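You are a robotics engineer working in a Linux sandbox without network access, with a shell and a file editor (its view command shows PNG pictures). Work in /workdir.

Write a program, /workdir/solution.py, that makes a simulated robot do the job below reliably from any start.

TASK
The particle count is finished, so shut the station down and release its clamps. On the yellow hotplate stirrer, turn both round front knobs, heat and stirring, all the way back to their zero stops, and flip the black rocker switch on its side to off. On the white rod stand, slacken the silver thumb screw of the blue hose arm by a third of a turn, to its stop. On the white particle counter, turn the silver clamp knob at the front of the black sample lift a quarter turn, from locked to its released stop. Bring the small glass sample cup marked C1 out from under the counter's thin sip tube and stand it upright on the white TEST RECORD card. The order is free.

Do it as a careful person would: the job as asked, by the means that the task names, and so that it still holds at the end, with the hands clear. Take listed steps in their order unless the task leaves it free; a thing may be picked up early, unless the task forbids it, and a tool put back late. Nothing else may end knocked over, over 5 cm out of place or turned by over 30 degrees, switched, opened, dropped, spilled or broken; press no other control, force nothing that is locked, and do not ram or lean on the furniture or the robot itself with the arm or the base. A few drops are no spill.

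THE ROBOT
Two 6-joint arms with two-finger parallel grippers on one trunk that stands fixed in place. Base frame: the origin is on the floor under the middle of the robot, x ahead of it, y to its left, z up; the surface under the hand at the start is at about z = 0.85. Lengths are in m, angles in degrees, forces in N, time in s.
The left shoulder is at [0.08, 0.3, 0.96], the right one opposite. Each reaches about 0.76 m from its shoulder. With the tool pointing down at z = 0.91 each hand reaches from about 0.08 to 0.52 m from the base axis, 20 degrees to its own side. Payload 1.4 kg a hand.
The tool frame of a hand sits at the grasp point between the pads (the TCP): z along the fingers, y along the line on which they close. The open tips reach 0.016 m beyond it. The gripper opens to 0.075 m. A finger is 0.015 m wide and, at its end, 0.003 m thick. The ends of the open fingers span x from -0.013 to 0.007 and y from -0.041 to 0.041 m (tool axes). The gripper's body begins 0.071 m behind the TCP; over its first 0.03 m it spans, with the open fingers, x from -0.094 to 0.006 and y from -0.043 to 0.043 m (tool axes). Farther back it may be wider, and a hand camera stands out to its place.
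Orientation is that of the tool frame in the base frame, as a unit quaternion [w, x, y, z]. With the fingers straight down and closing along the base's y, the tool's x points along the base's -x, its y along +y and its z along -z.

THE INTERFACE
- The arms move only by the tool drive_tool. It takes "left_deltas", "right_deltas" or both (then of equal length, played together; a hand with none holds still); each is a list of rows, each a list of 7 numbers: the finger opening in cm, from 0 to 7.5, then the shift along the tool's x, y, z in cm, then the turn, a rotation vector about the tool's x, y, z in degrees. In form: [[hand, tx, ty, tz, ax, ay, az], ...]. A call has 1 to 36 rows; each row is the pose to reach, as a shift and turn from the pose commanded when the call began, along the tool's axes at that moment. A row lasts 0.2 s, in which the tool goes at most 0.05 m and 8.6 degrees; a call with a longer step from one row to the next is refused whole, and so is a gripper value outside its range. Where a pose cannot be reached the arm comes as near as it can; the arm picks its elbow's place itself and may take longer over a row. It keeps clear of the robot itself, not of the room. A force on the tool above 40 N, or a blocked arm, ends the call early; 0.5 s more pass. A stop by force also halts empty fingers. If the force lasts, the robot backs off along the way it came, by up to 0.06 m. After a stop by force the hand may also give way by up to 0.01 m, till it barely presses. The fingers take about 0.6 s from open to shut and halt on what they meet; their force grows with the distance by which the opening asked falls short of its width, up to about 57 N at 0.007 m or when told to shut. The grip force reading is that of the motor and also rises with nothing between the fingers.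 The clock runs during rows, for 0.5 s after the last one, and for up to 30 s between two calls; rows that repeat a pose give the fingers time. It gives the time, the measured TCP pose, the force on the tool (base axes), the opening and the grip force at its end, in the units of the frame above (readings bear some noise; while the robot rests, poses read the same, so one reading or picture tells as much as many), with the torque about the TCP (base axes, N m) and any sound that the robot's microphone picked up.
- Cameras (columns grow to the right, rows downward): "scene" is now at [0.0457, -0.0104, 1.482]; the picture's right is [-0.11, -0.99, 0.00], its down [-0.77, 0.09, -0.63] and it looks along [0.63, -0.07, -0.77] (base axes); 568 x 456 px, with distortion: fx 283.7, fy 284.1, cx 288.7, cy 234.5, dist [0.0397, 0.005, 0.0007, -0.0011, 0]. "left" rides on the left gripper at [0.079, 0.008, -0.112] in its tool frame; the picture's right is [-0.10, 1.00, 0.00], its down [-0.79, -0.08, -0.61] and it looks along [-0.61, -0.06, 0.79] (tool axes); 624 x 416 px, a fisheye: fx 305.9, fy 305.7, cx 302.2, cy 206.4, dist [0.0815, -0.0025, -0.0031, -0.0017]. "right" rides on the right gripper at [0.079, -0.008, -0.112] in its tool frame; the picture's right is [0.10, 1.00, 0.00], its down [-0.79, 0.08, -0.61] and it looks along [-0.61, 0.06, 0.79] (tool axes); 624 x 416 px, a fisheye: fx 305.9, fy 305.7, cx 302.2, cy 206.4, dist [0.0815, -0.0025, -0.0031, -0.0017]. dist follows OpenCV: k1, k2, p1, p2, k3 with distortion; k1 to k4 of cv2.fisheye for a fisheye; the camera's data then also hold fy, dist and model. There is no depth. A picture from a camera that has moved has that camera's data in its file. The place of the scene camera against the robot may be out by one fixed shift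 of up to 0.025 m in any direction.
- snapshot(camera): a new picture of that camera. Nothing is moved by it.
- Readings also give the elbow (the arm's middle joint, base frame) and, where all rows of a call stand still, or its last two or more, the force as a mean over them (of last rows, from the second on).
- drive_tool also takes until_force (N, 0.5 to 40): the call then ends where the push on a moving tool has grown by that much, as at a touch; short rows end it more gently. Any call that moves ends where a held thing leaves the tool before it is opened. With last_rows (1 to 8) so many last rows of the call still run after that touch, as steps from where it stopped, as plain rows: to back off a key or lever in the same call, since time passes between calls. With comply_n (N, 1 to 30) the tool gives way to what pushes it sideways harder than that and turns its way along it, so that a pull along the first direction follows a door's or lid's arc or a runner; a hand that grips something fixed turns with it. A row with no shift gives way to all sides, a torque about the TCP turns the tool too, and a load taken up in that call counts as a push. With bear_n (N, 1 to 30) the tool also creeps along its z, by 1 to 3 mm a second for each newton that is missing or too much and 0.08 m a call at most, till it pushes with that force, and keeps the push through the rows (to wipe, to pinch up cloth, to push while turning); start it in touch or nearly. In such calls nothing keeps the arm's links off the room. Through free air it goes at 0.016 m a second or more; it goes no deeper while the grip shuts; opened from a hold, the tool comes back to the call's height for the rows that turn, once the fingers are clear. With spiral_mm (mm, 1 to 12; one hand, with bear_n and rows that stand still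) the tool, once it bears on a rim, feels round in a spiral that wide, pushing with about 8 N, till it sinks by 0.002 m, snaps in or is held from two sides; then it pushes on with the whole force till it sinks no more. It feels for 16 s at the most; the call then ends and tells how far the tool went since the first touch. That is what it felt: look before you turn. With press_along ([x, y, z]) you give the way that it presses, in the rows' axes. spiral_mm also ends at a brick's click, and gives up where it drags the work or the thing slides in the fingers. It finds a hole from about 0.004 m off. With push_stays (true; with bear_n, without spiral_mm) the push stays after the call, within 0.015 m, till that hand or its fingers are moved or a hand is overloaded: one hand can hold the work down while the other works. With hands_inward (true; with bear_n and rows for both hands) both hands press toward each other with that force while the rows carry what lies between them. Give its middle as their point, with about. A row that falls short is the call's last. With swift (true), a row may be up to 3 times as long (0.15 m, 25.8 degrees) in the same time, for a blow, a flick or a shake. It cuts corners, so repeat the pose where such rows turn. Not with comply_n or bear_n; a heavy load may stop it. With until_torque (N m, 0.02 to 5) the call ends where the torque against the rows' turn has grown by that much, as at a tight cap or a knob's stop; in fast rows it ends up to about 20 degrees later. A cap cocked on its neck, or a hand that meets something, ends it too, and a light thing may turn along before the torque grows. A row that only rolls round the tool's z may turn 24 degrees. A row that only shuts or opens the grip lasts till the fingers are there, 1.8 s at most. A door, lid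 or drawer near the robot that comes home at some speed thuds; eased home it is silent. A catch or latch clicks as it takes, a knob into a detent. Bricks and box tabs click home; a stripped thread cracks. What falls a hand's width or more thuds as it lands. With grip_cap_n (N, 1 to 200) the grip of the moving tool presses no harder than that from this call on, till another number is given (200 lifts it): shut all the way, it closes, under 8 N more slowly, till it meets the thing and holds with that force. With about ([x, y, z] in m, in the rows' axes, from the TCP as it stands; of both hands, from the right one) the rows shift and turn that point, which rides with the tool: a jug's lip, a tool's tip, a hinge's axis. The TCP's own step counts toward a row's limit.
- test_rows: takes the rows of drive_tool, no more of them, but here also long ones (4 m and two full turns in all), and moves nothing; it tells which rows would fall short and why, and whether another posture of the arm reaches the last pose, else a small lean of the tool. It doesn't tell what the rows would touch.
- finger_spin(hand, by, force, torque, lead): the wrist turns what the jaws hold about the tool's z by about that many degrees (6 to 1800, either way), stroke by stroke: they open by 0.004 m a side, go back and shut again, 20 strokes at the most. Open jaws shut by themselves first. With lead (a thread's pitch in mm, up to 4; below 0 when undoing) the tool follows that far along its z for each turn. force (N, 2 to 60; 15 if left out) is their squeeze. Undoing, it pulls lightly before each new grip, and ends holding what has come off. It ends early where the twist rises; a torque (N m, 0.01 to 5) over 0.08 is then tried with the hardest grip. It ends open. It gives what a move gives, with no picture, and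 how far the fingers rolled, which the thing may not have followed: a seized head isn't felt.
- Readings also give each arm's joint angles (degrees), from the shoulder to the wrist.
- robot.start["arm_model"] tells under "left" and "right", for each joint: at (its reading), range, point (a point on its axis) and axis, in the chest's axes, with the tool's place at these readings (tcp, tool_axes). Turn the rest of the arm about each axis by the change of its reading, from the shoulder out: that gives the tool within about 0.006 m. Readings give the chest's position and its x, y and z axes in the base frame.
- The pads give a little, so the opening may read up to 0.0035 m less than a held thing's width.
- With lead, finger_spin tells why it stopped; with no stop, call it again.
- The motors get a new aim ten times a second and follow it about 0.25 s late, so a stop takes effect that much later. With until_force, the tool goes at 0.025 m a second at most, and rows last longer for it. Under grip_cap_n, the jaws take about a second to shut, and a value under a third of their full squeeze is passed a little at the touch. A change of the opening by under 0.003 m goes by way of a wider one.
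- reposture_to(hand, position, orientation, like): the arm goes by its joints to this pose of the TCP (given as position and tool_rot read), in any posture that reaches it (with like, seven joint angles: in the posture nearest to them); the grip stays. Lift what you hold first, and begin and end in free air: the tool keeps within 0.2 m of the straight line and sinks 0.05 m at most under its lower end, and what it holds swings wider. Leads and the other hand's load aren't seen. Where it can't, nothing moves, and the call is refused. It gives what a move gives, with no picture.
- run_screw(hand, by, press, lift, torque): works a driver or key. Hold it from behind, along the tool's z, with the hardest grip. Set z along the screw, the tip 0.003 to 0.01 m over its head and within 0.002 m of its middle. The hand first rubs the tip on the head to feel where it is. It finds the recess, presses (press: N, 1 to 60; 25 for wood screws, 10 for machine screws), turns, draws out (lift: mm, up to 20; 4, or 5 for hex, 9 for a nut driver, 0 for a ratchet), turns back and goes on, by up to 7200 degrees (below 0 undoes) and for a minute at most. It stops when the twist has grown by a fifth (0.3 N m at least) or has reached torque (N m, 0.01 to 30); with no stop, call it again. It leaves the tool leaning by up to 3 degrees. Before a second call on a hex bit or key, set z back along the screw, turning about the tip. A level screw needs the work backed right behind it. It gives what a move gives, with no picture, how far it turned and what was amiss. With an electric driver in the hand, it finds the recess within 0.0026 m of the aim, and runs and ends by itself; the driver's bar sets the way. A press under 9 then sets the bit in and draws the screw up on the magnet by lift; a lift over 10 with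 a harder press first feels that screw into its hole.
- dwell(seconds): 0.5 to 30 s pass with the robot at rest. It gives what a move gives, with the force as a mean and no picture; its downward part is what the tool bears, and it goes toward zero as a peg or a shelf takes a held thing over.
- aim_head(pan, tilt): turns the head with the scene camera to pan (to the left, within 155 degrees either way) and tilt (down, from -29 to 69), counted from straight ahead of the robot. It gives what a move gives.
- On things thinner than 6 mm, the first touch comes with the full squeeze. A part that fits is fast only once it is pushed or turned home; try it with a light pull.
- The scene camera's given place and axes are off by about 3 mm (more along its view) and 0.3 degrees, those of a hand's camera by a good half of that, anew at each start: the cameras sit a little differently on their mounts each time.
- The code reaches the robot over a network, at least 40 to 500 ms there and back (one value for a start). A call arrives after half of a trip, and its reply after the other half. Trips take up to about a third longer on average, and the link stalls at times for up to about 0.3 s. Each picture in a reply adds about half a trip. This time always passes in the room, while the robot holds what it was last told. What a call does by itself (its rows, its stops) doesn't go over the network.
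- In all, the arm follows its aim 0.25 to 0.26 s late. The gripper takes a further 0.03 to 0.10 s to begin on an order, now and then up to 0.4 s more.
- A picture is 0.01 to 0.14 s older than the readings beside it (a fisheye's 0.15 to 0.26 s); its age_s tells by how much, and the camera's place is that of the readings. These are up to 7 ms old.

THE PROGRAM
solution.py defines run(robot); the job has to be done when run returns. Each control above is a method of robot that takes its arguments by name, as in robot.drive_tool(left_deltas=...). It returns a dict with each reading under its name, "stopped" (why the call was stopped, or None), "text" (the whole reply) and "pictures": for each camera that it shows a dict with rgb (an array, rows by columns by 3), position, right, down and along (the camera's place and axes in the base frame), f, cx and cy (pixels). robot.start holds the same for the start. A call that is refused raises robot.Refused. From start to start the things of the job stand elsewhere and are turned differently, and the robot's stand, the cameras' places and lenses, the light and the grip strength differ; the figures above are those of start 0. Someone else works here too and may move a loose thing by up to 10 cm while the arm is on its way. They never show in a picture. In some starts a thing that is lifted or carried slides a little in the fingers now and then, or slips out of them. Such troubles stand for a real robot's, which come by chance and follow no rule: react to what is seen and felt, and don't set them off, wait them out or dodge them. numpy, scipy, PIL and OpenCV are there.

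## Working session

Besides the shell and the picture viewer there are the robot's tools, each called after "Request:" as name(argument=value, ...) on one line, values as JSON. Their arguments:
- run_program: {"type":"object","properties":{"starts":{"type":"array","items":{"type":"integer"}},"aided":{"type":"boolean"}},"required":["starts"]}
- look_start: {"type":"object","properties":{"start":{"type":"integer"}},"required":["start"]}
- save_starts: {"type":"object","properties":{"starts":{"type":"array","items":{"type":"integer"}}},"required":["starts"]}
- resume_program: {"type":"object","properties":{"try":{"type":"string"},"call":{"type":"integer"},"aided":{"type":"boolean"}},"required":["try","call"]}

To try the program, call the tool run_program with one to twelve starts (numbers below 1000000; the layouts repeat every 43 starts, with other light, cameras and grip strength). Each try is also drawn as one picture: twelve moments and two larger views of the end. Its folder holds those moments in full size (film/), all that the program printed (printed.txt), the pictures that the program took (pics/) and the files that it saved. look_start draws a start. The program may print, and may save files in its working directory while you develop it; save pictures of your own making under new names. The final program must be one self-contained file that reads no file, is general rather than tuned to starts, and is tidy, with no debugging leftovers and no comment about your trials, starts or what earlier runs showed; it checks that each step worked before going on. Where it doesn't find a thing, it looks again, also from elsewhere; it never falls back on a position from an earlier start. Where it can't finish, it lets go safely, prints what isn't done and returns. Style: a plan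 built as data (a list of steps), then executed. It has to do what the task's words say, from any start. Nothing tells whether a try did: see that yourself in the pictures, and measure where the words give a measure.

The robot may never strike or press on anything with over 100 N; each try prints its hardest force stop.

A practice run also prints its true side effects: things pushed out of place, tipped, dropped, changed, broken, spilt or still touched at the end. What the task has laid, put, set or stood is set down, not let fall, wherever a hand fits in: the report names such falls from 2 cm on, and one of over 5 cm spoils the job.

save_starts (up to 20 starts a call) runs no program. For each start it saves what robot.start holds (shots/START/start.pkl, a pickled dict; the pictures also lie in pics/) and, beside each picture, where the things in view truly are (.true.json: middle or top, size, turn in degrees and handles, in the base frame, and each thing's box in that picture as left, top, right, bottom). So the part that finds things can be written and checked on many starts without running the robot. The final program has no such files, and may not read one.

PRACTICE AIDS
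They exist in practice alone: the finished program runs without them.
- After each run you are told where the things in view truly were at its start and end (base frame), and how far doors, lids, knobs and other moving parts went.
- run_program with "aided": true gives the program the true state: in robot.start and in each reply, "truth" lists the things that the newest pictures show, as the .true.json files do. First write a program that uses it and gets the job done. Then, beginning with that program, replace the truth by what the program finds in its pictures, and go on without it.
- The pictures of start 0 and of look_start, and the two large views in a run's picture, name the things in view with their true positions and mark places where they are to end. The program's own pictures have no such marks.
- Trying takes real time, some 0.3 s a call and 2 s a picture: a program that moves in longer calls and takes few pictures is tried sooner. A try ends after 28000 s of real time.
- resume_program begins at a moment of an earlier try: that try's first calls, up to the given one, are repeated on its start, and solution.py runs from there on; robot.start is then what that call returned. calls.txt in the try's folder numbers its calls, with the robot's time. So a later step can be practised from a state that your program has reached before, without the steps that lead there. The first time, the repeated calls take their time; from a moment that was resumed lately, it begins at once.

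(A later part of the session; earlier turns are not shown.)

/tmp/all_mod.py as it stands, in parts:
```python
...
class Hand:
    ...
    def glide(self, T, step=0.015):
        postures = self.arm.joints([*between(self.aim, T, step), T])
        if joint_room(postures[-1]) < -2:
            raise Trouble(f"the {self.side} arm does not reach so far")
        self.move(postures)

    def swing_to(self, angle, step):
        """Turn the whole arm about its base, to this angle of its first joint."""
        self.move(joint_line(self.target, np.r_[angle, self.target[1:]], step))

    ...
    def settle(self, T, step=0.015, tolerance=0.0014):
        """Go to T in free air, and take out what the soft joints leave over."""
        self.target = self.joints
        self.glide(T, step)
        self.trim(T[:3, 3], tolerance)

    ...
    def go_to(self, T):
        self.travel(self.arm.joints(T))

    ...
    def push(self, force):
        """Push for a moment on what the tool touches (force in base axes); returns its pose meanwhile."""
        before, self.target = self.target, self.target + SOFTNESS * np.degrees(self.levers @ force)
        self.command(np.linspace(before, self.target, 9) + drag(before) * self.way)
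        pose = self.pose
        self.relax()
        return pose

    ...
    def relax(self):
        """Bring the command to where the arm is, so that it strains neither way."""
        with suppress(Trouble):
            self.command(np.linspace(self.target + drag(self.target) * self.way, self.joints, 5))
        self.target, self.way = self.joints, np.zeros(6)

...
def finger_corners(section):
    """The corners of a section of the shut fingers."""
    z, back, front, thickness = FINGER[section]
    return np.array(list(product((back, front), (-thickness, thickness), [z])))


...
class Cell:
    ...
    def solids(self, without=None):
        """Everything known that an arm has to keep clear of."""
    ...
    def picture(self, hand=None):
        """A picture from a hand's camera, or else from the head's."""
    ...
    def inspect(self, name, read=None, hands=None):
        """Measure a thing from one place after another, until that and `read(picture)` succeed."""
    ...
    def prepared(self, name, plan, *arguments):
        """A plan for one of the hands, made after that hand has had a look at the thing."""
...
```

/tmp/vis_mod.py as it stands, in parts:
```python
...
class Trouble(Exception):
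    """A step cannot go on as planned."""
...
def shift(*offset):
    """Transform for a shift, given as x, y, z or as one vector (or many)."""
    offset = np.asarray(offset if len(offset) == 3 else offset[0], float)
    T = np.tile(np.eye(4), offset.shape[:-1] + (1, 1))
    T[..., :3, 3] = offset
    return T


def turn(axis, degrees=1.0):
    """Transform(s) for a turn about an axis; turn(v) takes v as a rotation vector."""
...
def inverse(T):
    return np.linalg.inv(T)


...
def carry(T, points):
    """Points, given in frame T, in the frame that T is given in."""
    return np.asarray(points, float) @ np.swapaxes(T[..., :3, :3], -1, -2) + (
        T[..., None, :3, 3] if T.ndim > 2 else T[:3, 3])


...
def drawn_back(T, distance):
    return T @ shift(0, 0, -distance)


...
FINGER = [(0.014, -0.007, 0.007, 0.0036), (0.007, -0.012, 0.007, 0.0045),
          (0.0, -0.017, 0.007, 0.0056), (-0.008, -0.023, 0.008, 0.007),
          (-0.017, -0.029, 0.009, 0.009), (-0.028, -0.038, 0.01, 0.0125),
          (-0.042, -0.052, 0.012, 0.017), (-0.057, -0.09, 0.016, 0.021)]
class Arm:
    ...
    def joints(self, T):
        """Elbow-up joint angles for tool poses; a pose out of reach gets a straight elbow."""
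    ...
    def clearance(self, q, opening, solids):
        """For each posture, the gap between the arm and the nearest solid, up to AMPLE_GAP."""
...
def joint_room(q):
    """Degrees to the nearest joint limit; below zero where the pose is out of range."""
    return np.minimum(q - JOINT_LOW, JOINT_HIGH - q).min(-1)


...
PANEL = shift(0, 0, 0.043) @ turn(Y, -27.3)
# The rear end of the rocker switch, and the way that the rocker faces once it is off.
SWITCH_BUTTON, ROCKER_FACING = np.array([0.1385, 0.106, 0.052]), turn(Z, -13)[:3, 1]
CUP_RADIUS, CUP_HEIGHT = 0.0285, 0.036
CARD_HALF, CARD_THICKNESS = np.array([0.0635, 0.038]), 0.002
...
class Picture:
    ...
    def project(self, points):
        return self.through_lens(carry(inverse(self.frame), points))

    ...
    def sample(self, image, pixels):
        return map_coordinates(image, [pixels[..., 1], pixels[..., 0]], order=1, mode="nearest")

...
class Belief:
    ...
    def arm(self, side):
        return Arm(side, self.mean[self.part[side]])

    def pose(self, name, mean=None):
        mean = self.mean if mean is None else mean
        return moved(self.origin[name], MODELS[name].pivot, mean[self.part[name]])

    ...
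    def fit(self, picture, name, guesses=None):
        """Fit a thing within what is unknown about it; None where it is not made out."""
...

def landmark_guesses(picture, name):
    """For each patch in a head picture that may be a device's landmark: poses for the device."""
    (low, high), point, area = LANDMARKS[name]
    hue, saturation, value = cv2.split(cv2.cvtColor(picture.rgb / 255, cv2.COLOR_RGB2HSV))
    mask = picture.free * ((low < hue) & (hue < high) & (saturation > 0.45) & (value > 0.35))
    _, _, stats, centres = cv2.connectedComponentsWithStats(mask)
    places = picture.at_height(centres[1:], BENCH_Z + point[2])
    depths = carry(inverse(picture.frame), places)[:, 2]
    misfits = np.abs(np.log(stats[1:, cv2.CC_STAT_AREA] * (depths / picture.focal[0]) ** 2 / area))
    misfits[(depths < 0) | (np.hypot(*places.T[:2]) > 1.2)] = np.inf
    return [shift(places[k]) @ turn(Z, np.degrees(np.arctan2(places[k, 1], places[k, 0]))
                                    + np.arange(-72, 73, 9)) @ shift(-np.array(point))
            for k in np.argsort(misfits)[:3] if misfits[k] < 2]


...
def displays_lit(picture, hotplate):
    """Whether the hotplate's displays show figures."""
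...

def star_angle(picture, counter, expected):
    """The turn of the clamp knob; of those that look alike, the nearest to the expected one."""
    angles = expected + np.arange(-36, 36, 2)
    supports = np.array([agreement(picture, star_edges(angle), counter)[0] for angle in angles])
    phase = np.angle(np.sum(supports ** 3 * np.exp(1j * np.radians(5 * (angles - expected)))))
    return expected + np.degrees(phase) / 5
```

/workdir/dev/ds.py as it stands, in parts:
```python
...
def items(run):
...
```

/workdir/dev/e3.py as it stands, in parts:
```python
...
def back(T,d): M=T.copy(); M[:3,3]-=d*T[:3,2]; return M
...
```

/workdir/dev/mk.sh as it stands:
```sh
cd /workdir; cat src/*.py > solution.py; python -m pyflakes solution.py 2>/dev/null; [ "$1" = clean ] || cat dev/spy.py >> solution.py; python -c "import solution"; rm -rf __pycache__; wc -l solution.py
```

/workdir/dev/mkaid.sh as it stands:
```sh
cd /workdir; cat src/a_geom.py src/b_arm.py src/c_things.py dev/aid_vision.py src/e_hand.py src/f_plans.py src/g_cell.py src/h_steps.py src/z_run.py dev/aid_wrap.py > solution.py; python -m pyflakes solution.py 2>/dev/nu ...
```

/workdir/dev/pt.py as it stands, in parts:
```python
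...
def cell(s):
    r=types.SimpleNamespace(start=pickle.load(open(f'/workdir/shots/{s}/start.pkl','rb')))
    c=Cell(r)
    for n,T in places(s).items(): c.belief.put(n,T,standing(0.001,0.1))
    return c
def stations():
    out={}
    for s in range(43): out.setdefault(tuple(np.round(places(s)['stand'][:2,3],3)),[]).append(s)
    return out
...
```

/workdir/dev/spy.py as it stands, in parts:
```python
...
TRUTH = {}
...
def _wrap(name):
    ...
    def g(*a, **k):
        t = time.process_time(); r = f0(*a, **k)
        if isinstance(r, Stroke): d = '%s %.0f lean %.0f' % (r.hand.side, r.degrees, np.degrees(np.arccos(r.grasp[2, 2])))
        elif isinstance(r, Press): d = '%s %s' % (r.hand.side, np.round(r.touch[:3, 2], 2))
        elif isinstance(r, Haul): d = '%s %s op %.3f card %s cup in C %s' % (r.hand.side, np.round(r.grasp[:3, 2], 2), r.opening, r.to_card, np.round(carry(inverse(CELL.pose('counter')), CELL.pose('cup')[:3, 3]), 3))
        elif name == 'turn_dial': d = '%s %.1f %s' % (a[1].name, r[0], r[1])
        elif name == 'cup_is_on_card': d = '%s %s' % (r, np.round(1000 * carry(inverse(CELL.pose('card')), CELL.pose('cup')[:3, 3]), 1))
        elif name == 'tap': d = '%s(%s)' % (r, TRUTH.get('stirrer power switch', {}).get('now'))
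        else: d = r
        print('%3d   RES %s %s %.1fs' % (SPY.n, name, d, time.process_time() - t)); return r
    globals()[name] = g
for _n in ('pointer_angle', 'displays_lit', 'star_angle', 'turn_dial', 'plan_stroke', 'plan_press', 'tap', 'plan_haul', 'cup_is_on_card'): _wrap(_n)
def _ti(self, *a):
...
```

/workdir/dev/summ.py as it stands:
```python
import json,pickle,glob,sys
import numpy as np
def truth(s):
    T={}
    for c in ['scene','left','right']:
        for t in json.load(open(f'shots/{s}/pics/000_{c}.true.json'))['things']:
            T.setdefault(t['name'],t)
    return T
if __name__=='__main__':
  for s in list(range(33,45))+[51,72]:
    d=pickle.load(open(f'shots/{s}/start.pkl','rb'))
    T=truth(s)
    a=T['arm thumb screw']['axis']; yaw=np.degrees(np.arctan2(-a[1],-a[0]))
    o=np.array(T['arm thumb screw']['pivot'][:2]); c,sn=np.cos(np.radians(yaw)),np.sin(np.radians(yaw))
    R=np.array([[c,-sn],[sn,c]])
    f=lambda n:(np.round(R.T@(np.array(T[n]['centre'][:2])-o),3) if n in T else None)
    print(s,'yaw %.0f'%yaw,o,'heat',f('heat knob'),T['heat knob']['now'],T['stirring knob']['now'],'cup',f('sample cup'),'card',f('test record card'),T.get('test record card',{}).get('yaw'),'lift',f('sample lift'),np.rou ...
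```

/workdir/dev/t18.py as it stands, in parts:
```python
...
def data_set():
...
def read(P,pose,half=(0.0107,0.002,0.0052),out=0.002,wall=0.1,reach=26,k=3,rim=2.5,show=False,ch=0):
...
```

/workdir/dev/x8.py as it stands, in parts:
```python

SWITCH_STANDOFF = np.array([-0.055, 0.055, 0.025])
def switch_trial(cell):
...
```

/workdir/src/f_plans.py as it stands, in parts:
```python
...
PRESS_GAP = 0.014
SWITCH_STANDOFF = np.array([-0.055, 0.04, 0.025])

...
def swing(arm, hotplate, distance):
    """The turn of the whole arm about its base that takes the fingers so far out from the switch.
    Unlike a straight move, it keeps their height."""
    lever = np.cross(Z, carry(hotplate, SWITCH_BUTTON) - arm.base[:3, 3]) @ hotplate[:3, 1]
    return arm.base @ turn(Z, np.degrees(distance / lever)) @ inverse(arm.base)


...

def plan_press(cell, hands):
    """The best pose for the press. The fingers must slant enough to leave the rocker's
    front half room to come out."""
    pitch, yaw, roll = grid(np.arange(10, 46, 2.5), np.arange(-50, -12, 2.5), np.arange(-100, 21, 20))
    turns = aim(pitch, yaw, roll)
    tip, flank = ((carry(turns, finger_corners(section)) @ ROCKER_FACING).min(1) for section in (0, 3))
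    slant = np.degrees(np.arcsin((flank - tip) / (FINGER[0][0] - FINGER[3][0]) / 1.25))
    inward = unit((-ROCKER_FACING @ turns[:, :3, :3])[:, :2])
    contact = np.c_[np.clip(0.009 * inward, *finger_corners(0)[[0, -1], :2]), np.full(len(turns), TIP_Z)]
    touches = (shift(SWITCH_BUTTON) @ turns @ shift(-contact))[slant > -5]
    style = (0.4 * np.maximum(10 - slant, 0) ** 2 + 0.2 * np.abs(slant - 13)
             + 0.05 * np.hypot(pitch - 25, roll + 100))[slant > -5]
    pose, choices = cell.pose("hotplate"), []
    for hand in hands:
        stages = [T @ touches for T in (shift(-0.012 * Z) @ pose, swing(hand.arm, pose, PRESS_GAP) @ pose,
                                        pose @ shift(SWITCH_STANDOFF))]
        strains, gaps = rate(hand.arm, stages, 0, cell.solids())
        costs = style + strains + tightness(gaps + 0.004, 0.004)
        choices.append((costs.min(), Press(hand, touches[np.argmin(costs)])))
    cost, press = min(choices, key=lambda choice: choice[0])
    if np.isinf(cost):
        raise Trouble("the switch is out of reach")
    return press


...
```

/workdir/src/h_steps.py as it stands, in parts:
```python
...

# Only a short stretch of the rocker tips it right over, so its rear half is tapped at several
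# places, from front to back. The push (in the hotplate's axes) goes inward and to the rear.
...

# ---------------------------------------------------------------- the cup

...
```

```bash
cd /workdir && cp -r src dev/src_036 && python - <<'E'
import re
def sub(f,a,b):
    s=open(f).read(); assert s.count(a)==1,(f,a,s.count(a)); open(f,'w').write(s.replace(a,b))
sub('src/c_things.py','''# The rear end of the rocker switch, and the way that the rocker faces once it is off.
SWITCH_BUTTON, ROCKER_FACING = np.array([0.1385, 0.106, 0.052]), turn(Z, -13)[:3, 1]
''','''# The rocker switch is a black slab: its middle and half size, its rear end, and the way that
# it faces once it is off.
ROCKER, ROCKER_HALF = np.array([0.128, 0.106, 0.052]), np.array([0.009, 0.002, 0.0045])
SWITCH_BUTTON, ROCKER_FACING = ROCKER + 0.0075 * X, turn(Z, -13)[:3, 1]
''')
sub('src/d4_read.py','''def star_angle(''','''def find_rocker(picture, hotplate, pace=0.00025):
    """The rocker's tilt, by the outline that best fits its dark patch; how far across the
    hotplate it seems to be from its place; and the line of sight, along which it may be off too."""
    sight = ROCKER - carry(inverse(hotplate), picture.frame[:3, 3])
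    sight /= sight[0]
    y, z = np.meshgrid(*[pace * np.arange(-72, 73)] * 2)
    offsets = np.stack([0 * y, y, z], -1)
    light = picture.sample(np.sqrt(picture.rgb.max(-1) + 5), picture.project(carry(hotplate, ROCKER + offsets)))
    fits = []
    for tilt in range(-19, 20, 2):
        corners = carry(turn(Z, tilt), list(product(*np.outer(ROCKER_HALF, (-1, 1)))))
        outline = cv2.convexHull(np.int32((corners - corners[:, :1] * sight)[:, 1:] / pace + 50.5))
        patch = cv2.fillConvexPoly(np.zeros((101, 101), np.float32), outline, 1.0)
        kernel = cv2.GaussianBlur(patch, (0, 0), 4) - cv2.GaussianBlur(patch, (0, 0), 2)
        scores = cv2.filter2D(light, -1, kernel / np.linalg.norm(kernel))
        fits.append((scores.max(), tilt, offsets.reshape(-1, 3)[np.argmax(scores)]))
    score, tilt, offset = max(fits, key=lambda fit: fit[0])
    return (tilt, offset, sight) if score > LEAST_ROCKER_SCORE else (np.nan, 0 * X, X)


def star_angle(''')
sub('src/d4_read.py','''

def landmark_guesses(''','''LEAST_ROCKER_SCORE = 25


def landmark_guesses(''')
sub('src/f_plans.py','SWITCH_STANDOFF = np.array([-0.055, 0.04, 0.025])','SWITCH_STANDOFF = np.array([-0.055, 0.055, 0.025])')
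sub('src/f_plans.py','''def plan_press(cell, hands):
    """The best pose for the press. The fingers must slant enough to leave the rocker's
    front half room to come out."""''','''def plan_press(cell, hands, beyond):
    """The best pose for the press, with reach to spare for going so far beyond the rocker's
    rear end. The fingers must slant enough to leave its front half room to come out."""''')
sub('src/f_plans.py','''    pose, choices = cell.pose("hotplate"), []
''','''    pose, choices = cell.pose("hotplate") @ shift(beyond * X), []
''')
s=open('src/h_steps.py').read()
a=s.index('# Only a short stretch'); b=s.index('# ---------------------------------------------------------------- the cup')
new='''# Only a short stretch of the rocker tips it right over, so it is tapped at several places along
# the line of sight, from front to back. The push (in the hotplate's axes) goes inward and to the rear.
TAPS = np.linspace(-0.005, 0.0125, 6)
TAP_FORCE = np.array([3.5, -4.5, 0.0])
ROCKER_OVER = -8


def tap(hand, hotplate, touch):
    """Swing in to `touch`, push there and swing out; tells whether the fingertips kept their height."""
    for _ in range(3):
        hand.settle(swing(hand.arm, hotplate, PRESS_GAP) @ touch, step=0.008)
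        hand.relax()
        if abs(hand.pose[2, 3] - touch[2, 3]) < 0.004:
            break
    outside = hand.target[0]
    try:
        hand.swing_to(hand.arm.joints(swing(hand.arm, hotplate, -PRESS_GAP) @ hand.aim)[0], step=0.3)
        return abs(hand.push(hotplate[:3, :3] @ TAP_FORCE)[2, 3] - touch[2, 3]) < 0.005
    finally:
        hand.swing_to(outside, step=0.6)


def press_switch(cell, taps):
    """Press the rocker with the shut fingertips; a tap that slips off is given again.
    Returns the rocker's tilt afterwards."""
    press = cell.prepared("hotplate", plan_press, taps[2])
    hand, hotplate = press.hand, cell.pose("hotplate")
    standoff = hotplate @ shift(SWITCH_STANDOFF) @ press.touch
    hand.grip = 0.0
    hand.go_to(standoff)
    _, offset, sight = find_rocker(cell.picture(hand), hotplate)
    touches = hotplate @ shift(offset + np.outer(taps, sight)) @ press.touch
    try:
        hand.settle(swing(hand.arm, hotplate, 2 * PRESS_GAP) @ drawn_back(touches[0], 0.015), tolerance=0.004)
        for touch in touches[joint_room(hand.arm.joints(touches)) > 4]:
            if not tap(hand, hotplate, touch):
                tap(hand, hotplate, touch)
    finally:
        hand.glide(standoff)
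    return find_rocker(cell.picture(hand), hotplate)[0]


def switch_off(cell):
    for farther in (0, 0.005):
        tilt = press_switch(cell, TAPS + farther)
        if cell.inspect("hotplate", lambda picture: displays_lit(picture, cell.pose("hotplate"))):
            reason = "the displays are still lit"
        elif tilt > ROCKER_OVER:
            reason = "the rocker is not right over"
        else:
            return
    raise Trouble(reason)


'''
open('src/h_steps.py','w').write(s[:a]+new+s[b:])
sub('dev/spy.py',"'tap', 'plan_haul'","'tap', 'find_rocker', 'plan_haul'")
sub('dev/spy.py',"        else: d = r\n","        elif name == 'find_rocker': d = '%s(%s) %s' % (r[0], TRUTH.get('stirrer power switch', {}).get('now'), np.round(1000 * r[1][1:], 1))\n        else: d = r\n")
E
cat > dev/t23.py <<'E'
from t18 import *
import vis_mod, inspect
src=inspect.getsource(find_rocker).replace("return (tilt, offset, sight) if score > LEAST_ROCKER_SCORE else (np.nan, 0 * X, X)","return tilt,offset,score"); exec(src)
D=data_set(); t0=time.time()
R=[find_rocker(P,pose) for _,P,pose,_ in D]; print((time.time()-t0)/len(D))
s=np.array([r[2] for r in R]); t=np.array([d[3] for d in D]); a=np.array([r[0] for r in R])
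print('score',np.percentile(s,[0,5,50,100]),'off',np.unique(a[t<-12],return_counts=True),'on',np.unique(a[t>11],return_counts=True))
for sh in ((0,0,-0.032),(0,0.035,0),(0,-0.035,0.01)):
    print('without rocker',sh,np.percentile([find_rocker(P,pose@shift(*sh))[2] for _,P,pose,_ in D[::3]],[0,50,90,100]))
E
python dev/t23.py; cat dev/p6.py
```

```text
0.21444039718777524
score [ 65.8764  71.3553  92.4083 127.5941] off (array([-17, -15, -13, -11]), array([ 6,  2, 11,  8])) on (array([ 5,  7,  9, 11]), array([ 7, 25, 27,  5]))
without rocker (0, 0, -0.032) [24.8787 34.4115 44.4737 51.4273]
without rocker (0, 0.035, 0) [ 8.2766 21.7365 31.6932 41.1296]
without rocker (0, -0.035, 0.01) [13.2279 23.8646 28.9488 32.2093]
from pt import *
for k,v in sorted(stations().items()):
    c=cell(v[0]); p=plan_press(c,c.hands); T=p.touch
    tip,flank=((carry(T,finger_corners(s))@ROCKER_FACING).min() for s in (0,3))
    slant=np.degrees(np.arcsin((flank-tip)/(FINGER[0][0]-FINGER[3][0])/1.25))
    q=[p.hand.arm.joints(c.pose('hotplate')@shift(dx,0,0)@T) for dx in (0,-0.02)]
    print(np.array(k),v,p.hand.side,'slant %.1f'%slant,T[:3,2],T[:3,0],'q',np.round(q[0]),'el poke %.0f'%q[1][2], 'gap',p.hand.arm.clearance(np.array(q),0,[s for s in c.solids() if s.name!='housing']))
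```

```bash
cd /workdir && python - <<'E'
def sub(f,a,b):
    s=open(f).read(); assert s.count(a)==1,(f,a,s.count(a)); open(f,'w').write(s.replace(a,b))
sub('src/d4_read.py','LEAST_ROCKER_SCORE = 25','LEAST_ROCKER_SCORE = 55')
sub('src/d4_read.py','''    """The rocker's tilt, by the outline that best fits its dark patch; how far across the
    hotplate it seems to be from its place; and the line of sight, along which it may be off too."""
''','''    """Fit the rocker's outline to its dark patch. Returns its tilt (NaN if it is not made out),
    how far across the hotplate it is from where it was expected, and the line of sight."""
''')
E
sh dev/mk.sh; cat > dev/p6.py <<'E'
from pt import *
for k,v in sorted(stations().items()):
  c=cell(v[0])
  for far in (0,0.005):
    p=plan_press(c,c.hands,TAPS[2]+far); T=p.touch
    tip,flank=((carry(T,finger_corners(s))@ROCKER_FACING).min() for s in (0,3))
    slant=np.degrees(np.arcsin((flank-tip)/(FINGER[0][0]-FINGER[3][0])/1.25))
    H=c.pose('hotplate'); so=H@shift(SWITCH_STANDOFF)@T
    cam=carry(inverse(H)@so,(0.079,0,-0.112)); sight=ROCKER-cam; sight/=sight[0]
    Ts=H@shift(np.outer(TAPS+far,sight))@T; q=p.hand.arm.joints(Ts)
    w=p.hand.arm.joints(swing(p.hand.arm,H,2*PRESS_GAP)@drawn_back(Ts[0],0.015))
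    if far==0 or p.hand.side=='right' or q[0,2]<60: print(np.array(k),len(v),p.hand.side[0],'sl %.1f'%slant,np.round(T[:3,2],2),'el',np.round(q[:,2]),'room',np.round(joint_room(q)[[0,-1]]),'way %.0f so %.0f'%(joint_room(w),joint_room(p.hand.arm.joints(so))),'gap',np.round(1000*p.hand.arm.clearance(q[[0,-1]],0,[s for s in c.solids() if s.name!='housing'])))
E
python dev/p6.py
```

```text
1953 solution.py
[ 0.503 -0.727] 1 r sl -1.7 [ 0.94 -0.25 -0.22] el [43. 41. 38. 35. 31. 27.] room [23.  7.] way 30 so 24 gap [13.  8.]
[ 0.503 -0.727] 1 r sl -1.7 [ 0.94 -0.25 -0.22] el [39. 37. 33. 30. 25. 14.] room [19. -6.] way 27 so 24 gap [12.  6.]
[ 0.62  -0.208] 1 l sl 13.7 [ 0.74 -0.52 -0.42] el [98. 97. 96. 95. 94. 92.] room [23. 23.] way 24 so 26 gap [15.  9.]
[ 0.62  -0.008] 1 l sl 13.7 [ 0.74 -0.52 -0.42] el [97. 96. 95. 94. 93. 92.] room [37. 37.] way 38 so 38 gap [15.  9.]
[0.62  0.092] 1 l sl 13.7 [ 0.74 -0.52 -0.42] el [85. 84. 83. 82. 81. 80.] room [36. 37.] way 35 so 30 gap [15.  9.]
[ 0.67  -0.358] 1 l sl 11.8 [ 0.76 -0.49 -0.42] el [59. 57. 55. 52. 50. 47.] room [16. 16.] way 16 so 17 gap [15.  9.]
[ 0.67  -0.358] 1 l sl 12.0 [ 0.78 -0.5  -0.38] el [59. 57. 54. 52. 50. 47.] room [16. 16.] way 16 so 17 gap [13.  8.]
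[ 0.67  -0.058] 7 l sl 13.7 [ 0.74 -0.52 -0.42] el [83. 82. 81. 79. 78. 77.] room [33. 32.] way 33 so 37 gap [15.  9.]
[ 0.67  -0.008] 2 l sl 13.7 [ 0.74 -0.52 -0.42] el [80. 78. 77. 76. 75. 73.] room [36. 36.] way 37 so 40 gap [15.  9.]
[0.67  0.142] 1 l sl 11.8 [ 0.76 -0.49 -0.42] el [57. 56. 54. 53. 51. 49.] room [36. 29.] way 35 so 30 gap [15.  9.]
[0.67  0.142] 1 l sl 12.0 [ 0.78 -0.5  -0.38] el [58. 57. 55. 54. 52. 50.] room [35. 30.] way 34 so 28 gap [13.  8.]
[0.67  0.242] 1 l sl 8.4 [ 0.87 -0.45 -0.22] el [47. 45. 43. 41. 39. 36.] room [27. 16.] way 25 so 20 gap [14. 10.]
[0.67  0.242] 1 l sl 6.4 [ 0.88 -0.41 -0.22] el [51. 49. 47. 45. 43. 41.] room [29. 21.] way 28 so 22 gap [13.  9.]
[ 0.72  -0.108] 1 l sl 13.7 [ 0.74 -0.52 -0.42] el [62. 60. 58. 56. 54. 52.] room [30. 29.] way 30 so 33 gap [15.  9.]
[ 0.72  -0.108] 1 l sl 13.7 [ 0.74 -0.52 -0.42] el [59. 57. 55. 53. 51. 48.] room [30. 28.] way 30 so 33 gap [13.  7.]
[ 0.72  -0.058] 1 l sl 13.7 [ 0.74 -0.52 -0.42] el [60. 59. 57. 55. 52. 50.] room [33. 30.] way 33 so 37 gap [15.  9.]
[ 0.72  -0.058] 1 l sl 13.7 [ 0.74 -0.52 -0.42] el [58. 56. 54. 51. 49. 47.] room [32. 27.] way 33 so 37 gap [13.  7.]
[ 0.72  -0.008] 7 l sl 11.8 [ 0.76 -0.49 -0.42] el [60. 58. 56. 55. 52. 50.] room [34. 30.] way 35 so 38 gap [15.  9.]
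[0.72  0.042] 1 l sl 12.1 [ 0.79 -0.5  -0.34] el [59. 57. 55. 53. 51. 49.] room [34. 29.] way 34 so 37 gap [15.  9.]
[0.72  0.042] 1 l sl 12.3 [ 0.8  -0.51 -0.3 ] el [58. 57. 55. 53. 50. 48.] room [31. 28.] way 32 so 36 gap [13.  8.]
[0.72  0.092] 2 l sl 10.4 [ 0.84 -0.48 -0.26] el [58. 56. 55. 53. 51. 48.] room [30. 28.] way 31 so 33 gap [15. 10.]
[0.72  0.092] 2 l sl 10.4 [ 0.84 -0.48 -0.26] el [56. 54. 52. 50. 47. 45.] room [30. 25.] way 31 so 33 gap [13.  8.]
[ 0.77  -0.158] 2 l sl 8.4 [ 0.87 -0.45 -0.22] el [51. 48. 45. 42. 39. 34.] room [19. 14.] way 19 so 20 gap [14. 10.]
[ 0.77  -0.158] 2 l sl 8.4 [ 0.87 -0.45 -0.22] el [47. 44. 41. 37. 32. 27.] room [19.  7.] way 19 so 20 gap [13.  9.]
[ 0.77  -0.058] 4 l sl 8.4 [ 0.87 -0.45 -0.22] el [53. 50. 48. 45. 42. 38.] room [22. 18.] way 22 so 23 gap [14. 10.]
[ 0.77  -0.058] 4 l sl 8.4 [ 0.87 -0.45 -0.22] el [49. 46. 43. 40. 37. 32.] room [22. 12.] way 22 so 23 gap [13.  9.]
[ 0.77  -0.008] 3 l sl 8.4 [ 0.87 -0.45 -0.22] el [49. 46. 43. 40. 37. 33.] room [23. 13.] way 23 so 25 gap [14. 10.]
[ 0.77  -0.008] 3 l sl 6.4 [ 0.88 -0.41 -0.22] el [50. 47. 44. 41. 38. 34.] room [22. 14.] way 22 so 24 gap [13.  9.]
[0.77  0.042] 6 l sl 6.4 [ 0.88 -0.41 -0.22] el [47. 44. 41. 38. 34. 29.] room [24.  9.] way 24 so 26 gap [14. 10.]
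[0.77  0.042] 6 l sl 6.4 [ 0.88 -0.41 -0.22] el [43. 40. 36. 32. 26. 14.] room [23. -6.] way 24 so 26 gap [13.  9.]
```

```bash
cd /workdir && cat > dev/p7.py <<'E'
from pt import *
for k,v in sorted(stations().items()): print(np.array(k),[int(s)%43 for s in v],end='; ')
E
python dev/p7.py; cat > dev/sw.sh <<'E'
for r in "$@"; do printf "%s L%d: " ${r#runs/} $(( ${r##*start} % 43 )); grep -E "RES (tap|find_rocker|displays_lit)|TROUBLE|STOPPED|Not done" $r/printed.txt | awk '{ if ($2=="TROUBLE") printf "TR(%s %s %s %s %s) ", $5,$6,$7,$8,$9; else if ($3=="find_rocker") {$1=$2=$3=$NF=""; gsub(/ +/," "); printf "{%s} ", $0} else if ($3=="tap") printf "%s ", substr($4,1,1) substr($4,index($4,"(")); else if ($3=="displays_lit") printf "lit=%s ", $4; else printf "%s ", $0 }' | sed 's/(None)//g; s/-13\.0/x/g' | cut -c1-520; echo; done
E
sh dev/mk.sh && echo 'PLAN[:] = [PLAN[0], PLAN[3]]' >> solution.py; python -c "print([(s,s%43) for s in (3011,3054,3097,3140,3183)])"
```

```text
[ 0.503 -0.727] [1]; [ 0.62  -0.208] [2]; [ 0.62  -0.008] [11]; [0.62  0.092] [4]; [ 0.67  -0.358] [8]; [ 0.67  -0.058] [7, 15, 17, 23, 26, 32, 38]; [ 0.67  -0.008] [0, 30]; [0.67  0.142] [24]; [0.67  0.242] [29]; [ 0.72  -0.108] [27]; [ 0.72  -0.058] [3]; [ 0.72  -0.008] [9, 16, 18, 31, 39, 41, 42]; [0.72  0.042] [13]; [0.72  0.092] [19, 35]; [ 0.77  -0.158] [34, 37]; [ 0.77  -0.058] [14, 22, 33, 40]; [ 0.77  -0.008] [10, 21, 25]; [0.77  0.042] [5, 6, 12, 20, 28, 36]; 1953 solution.py
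[(3011, 1), (3054, 1), (3097, 1), (3140, 1), (3183, 1)]
```

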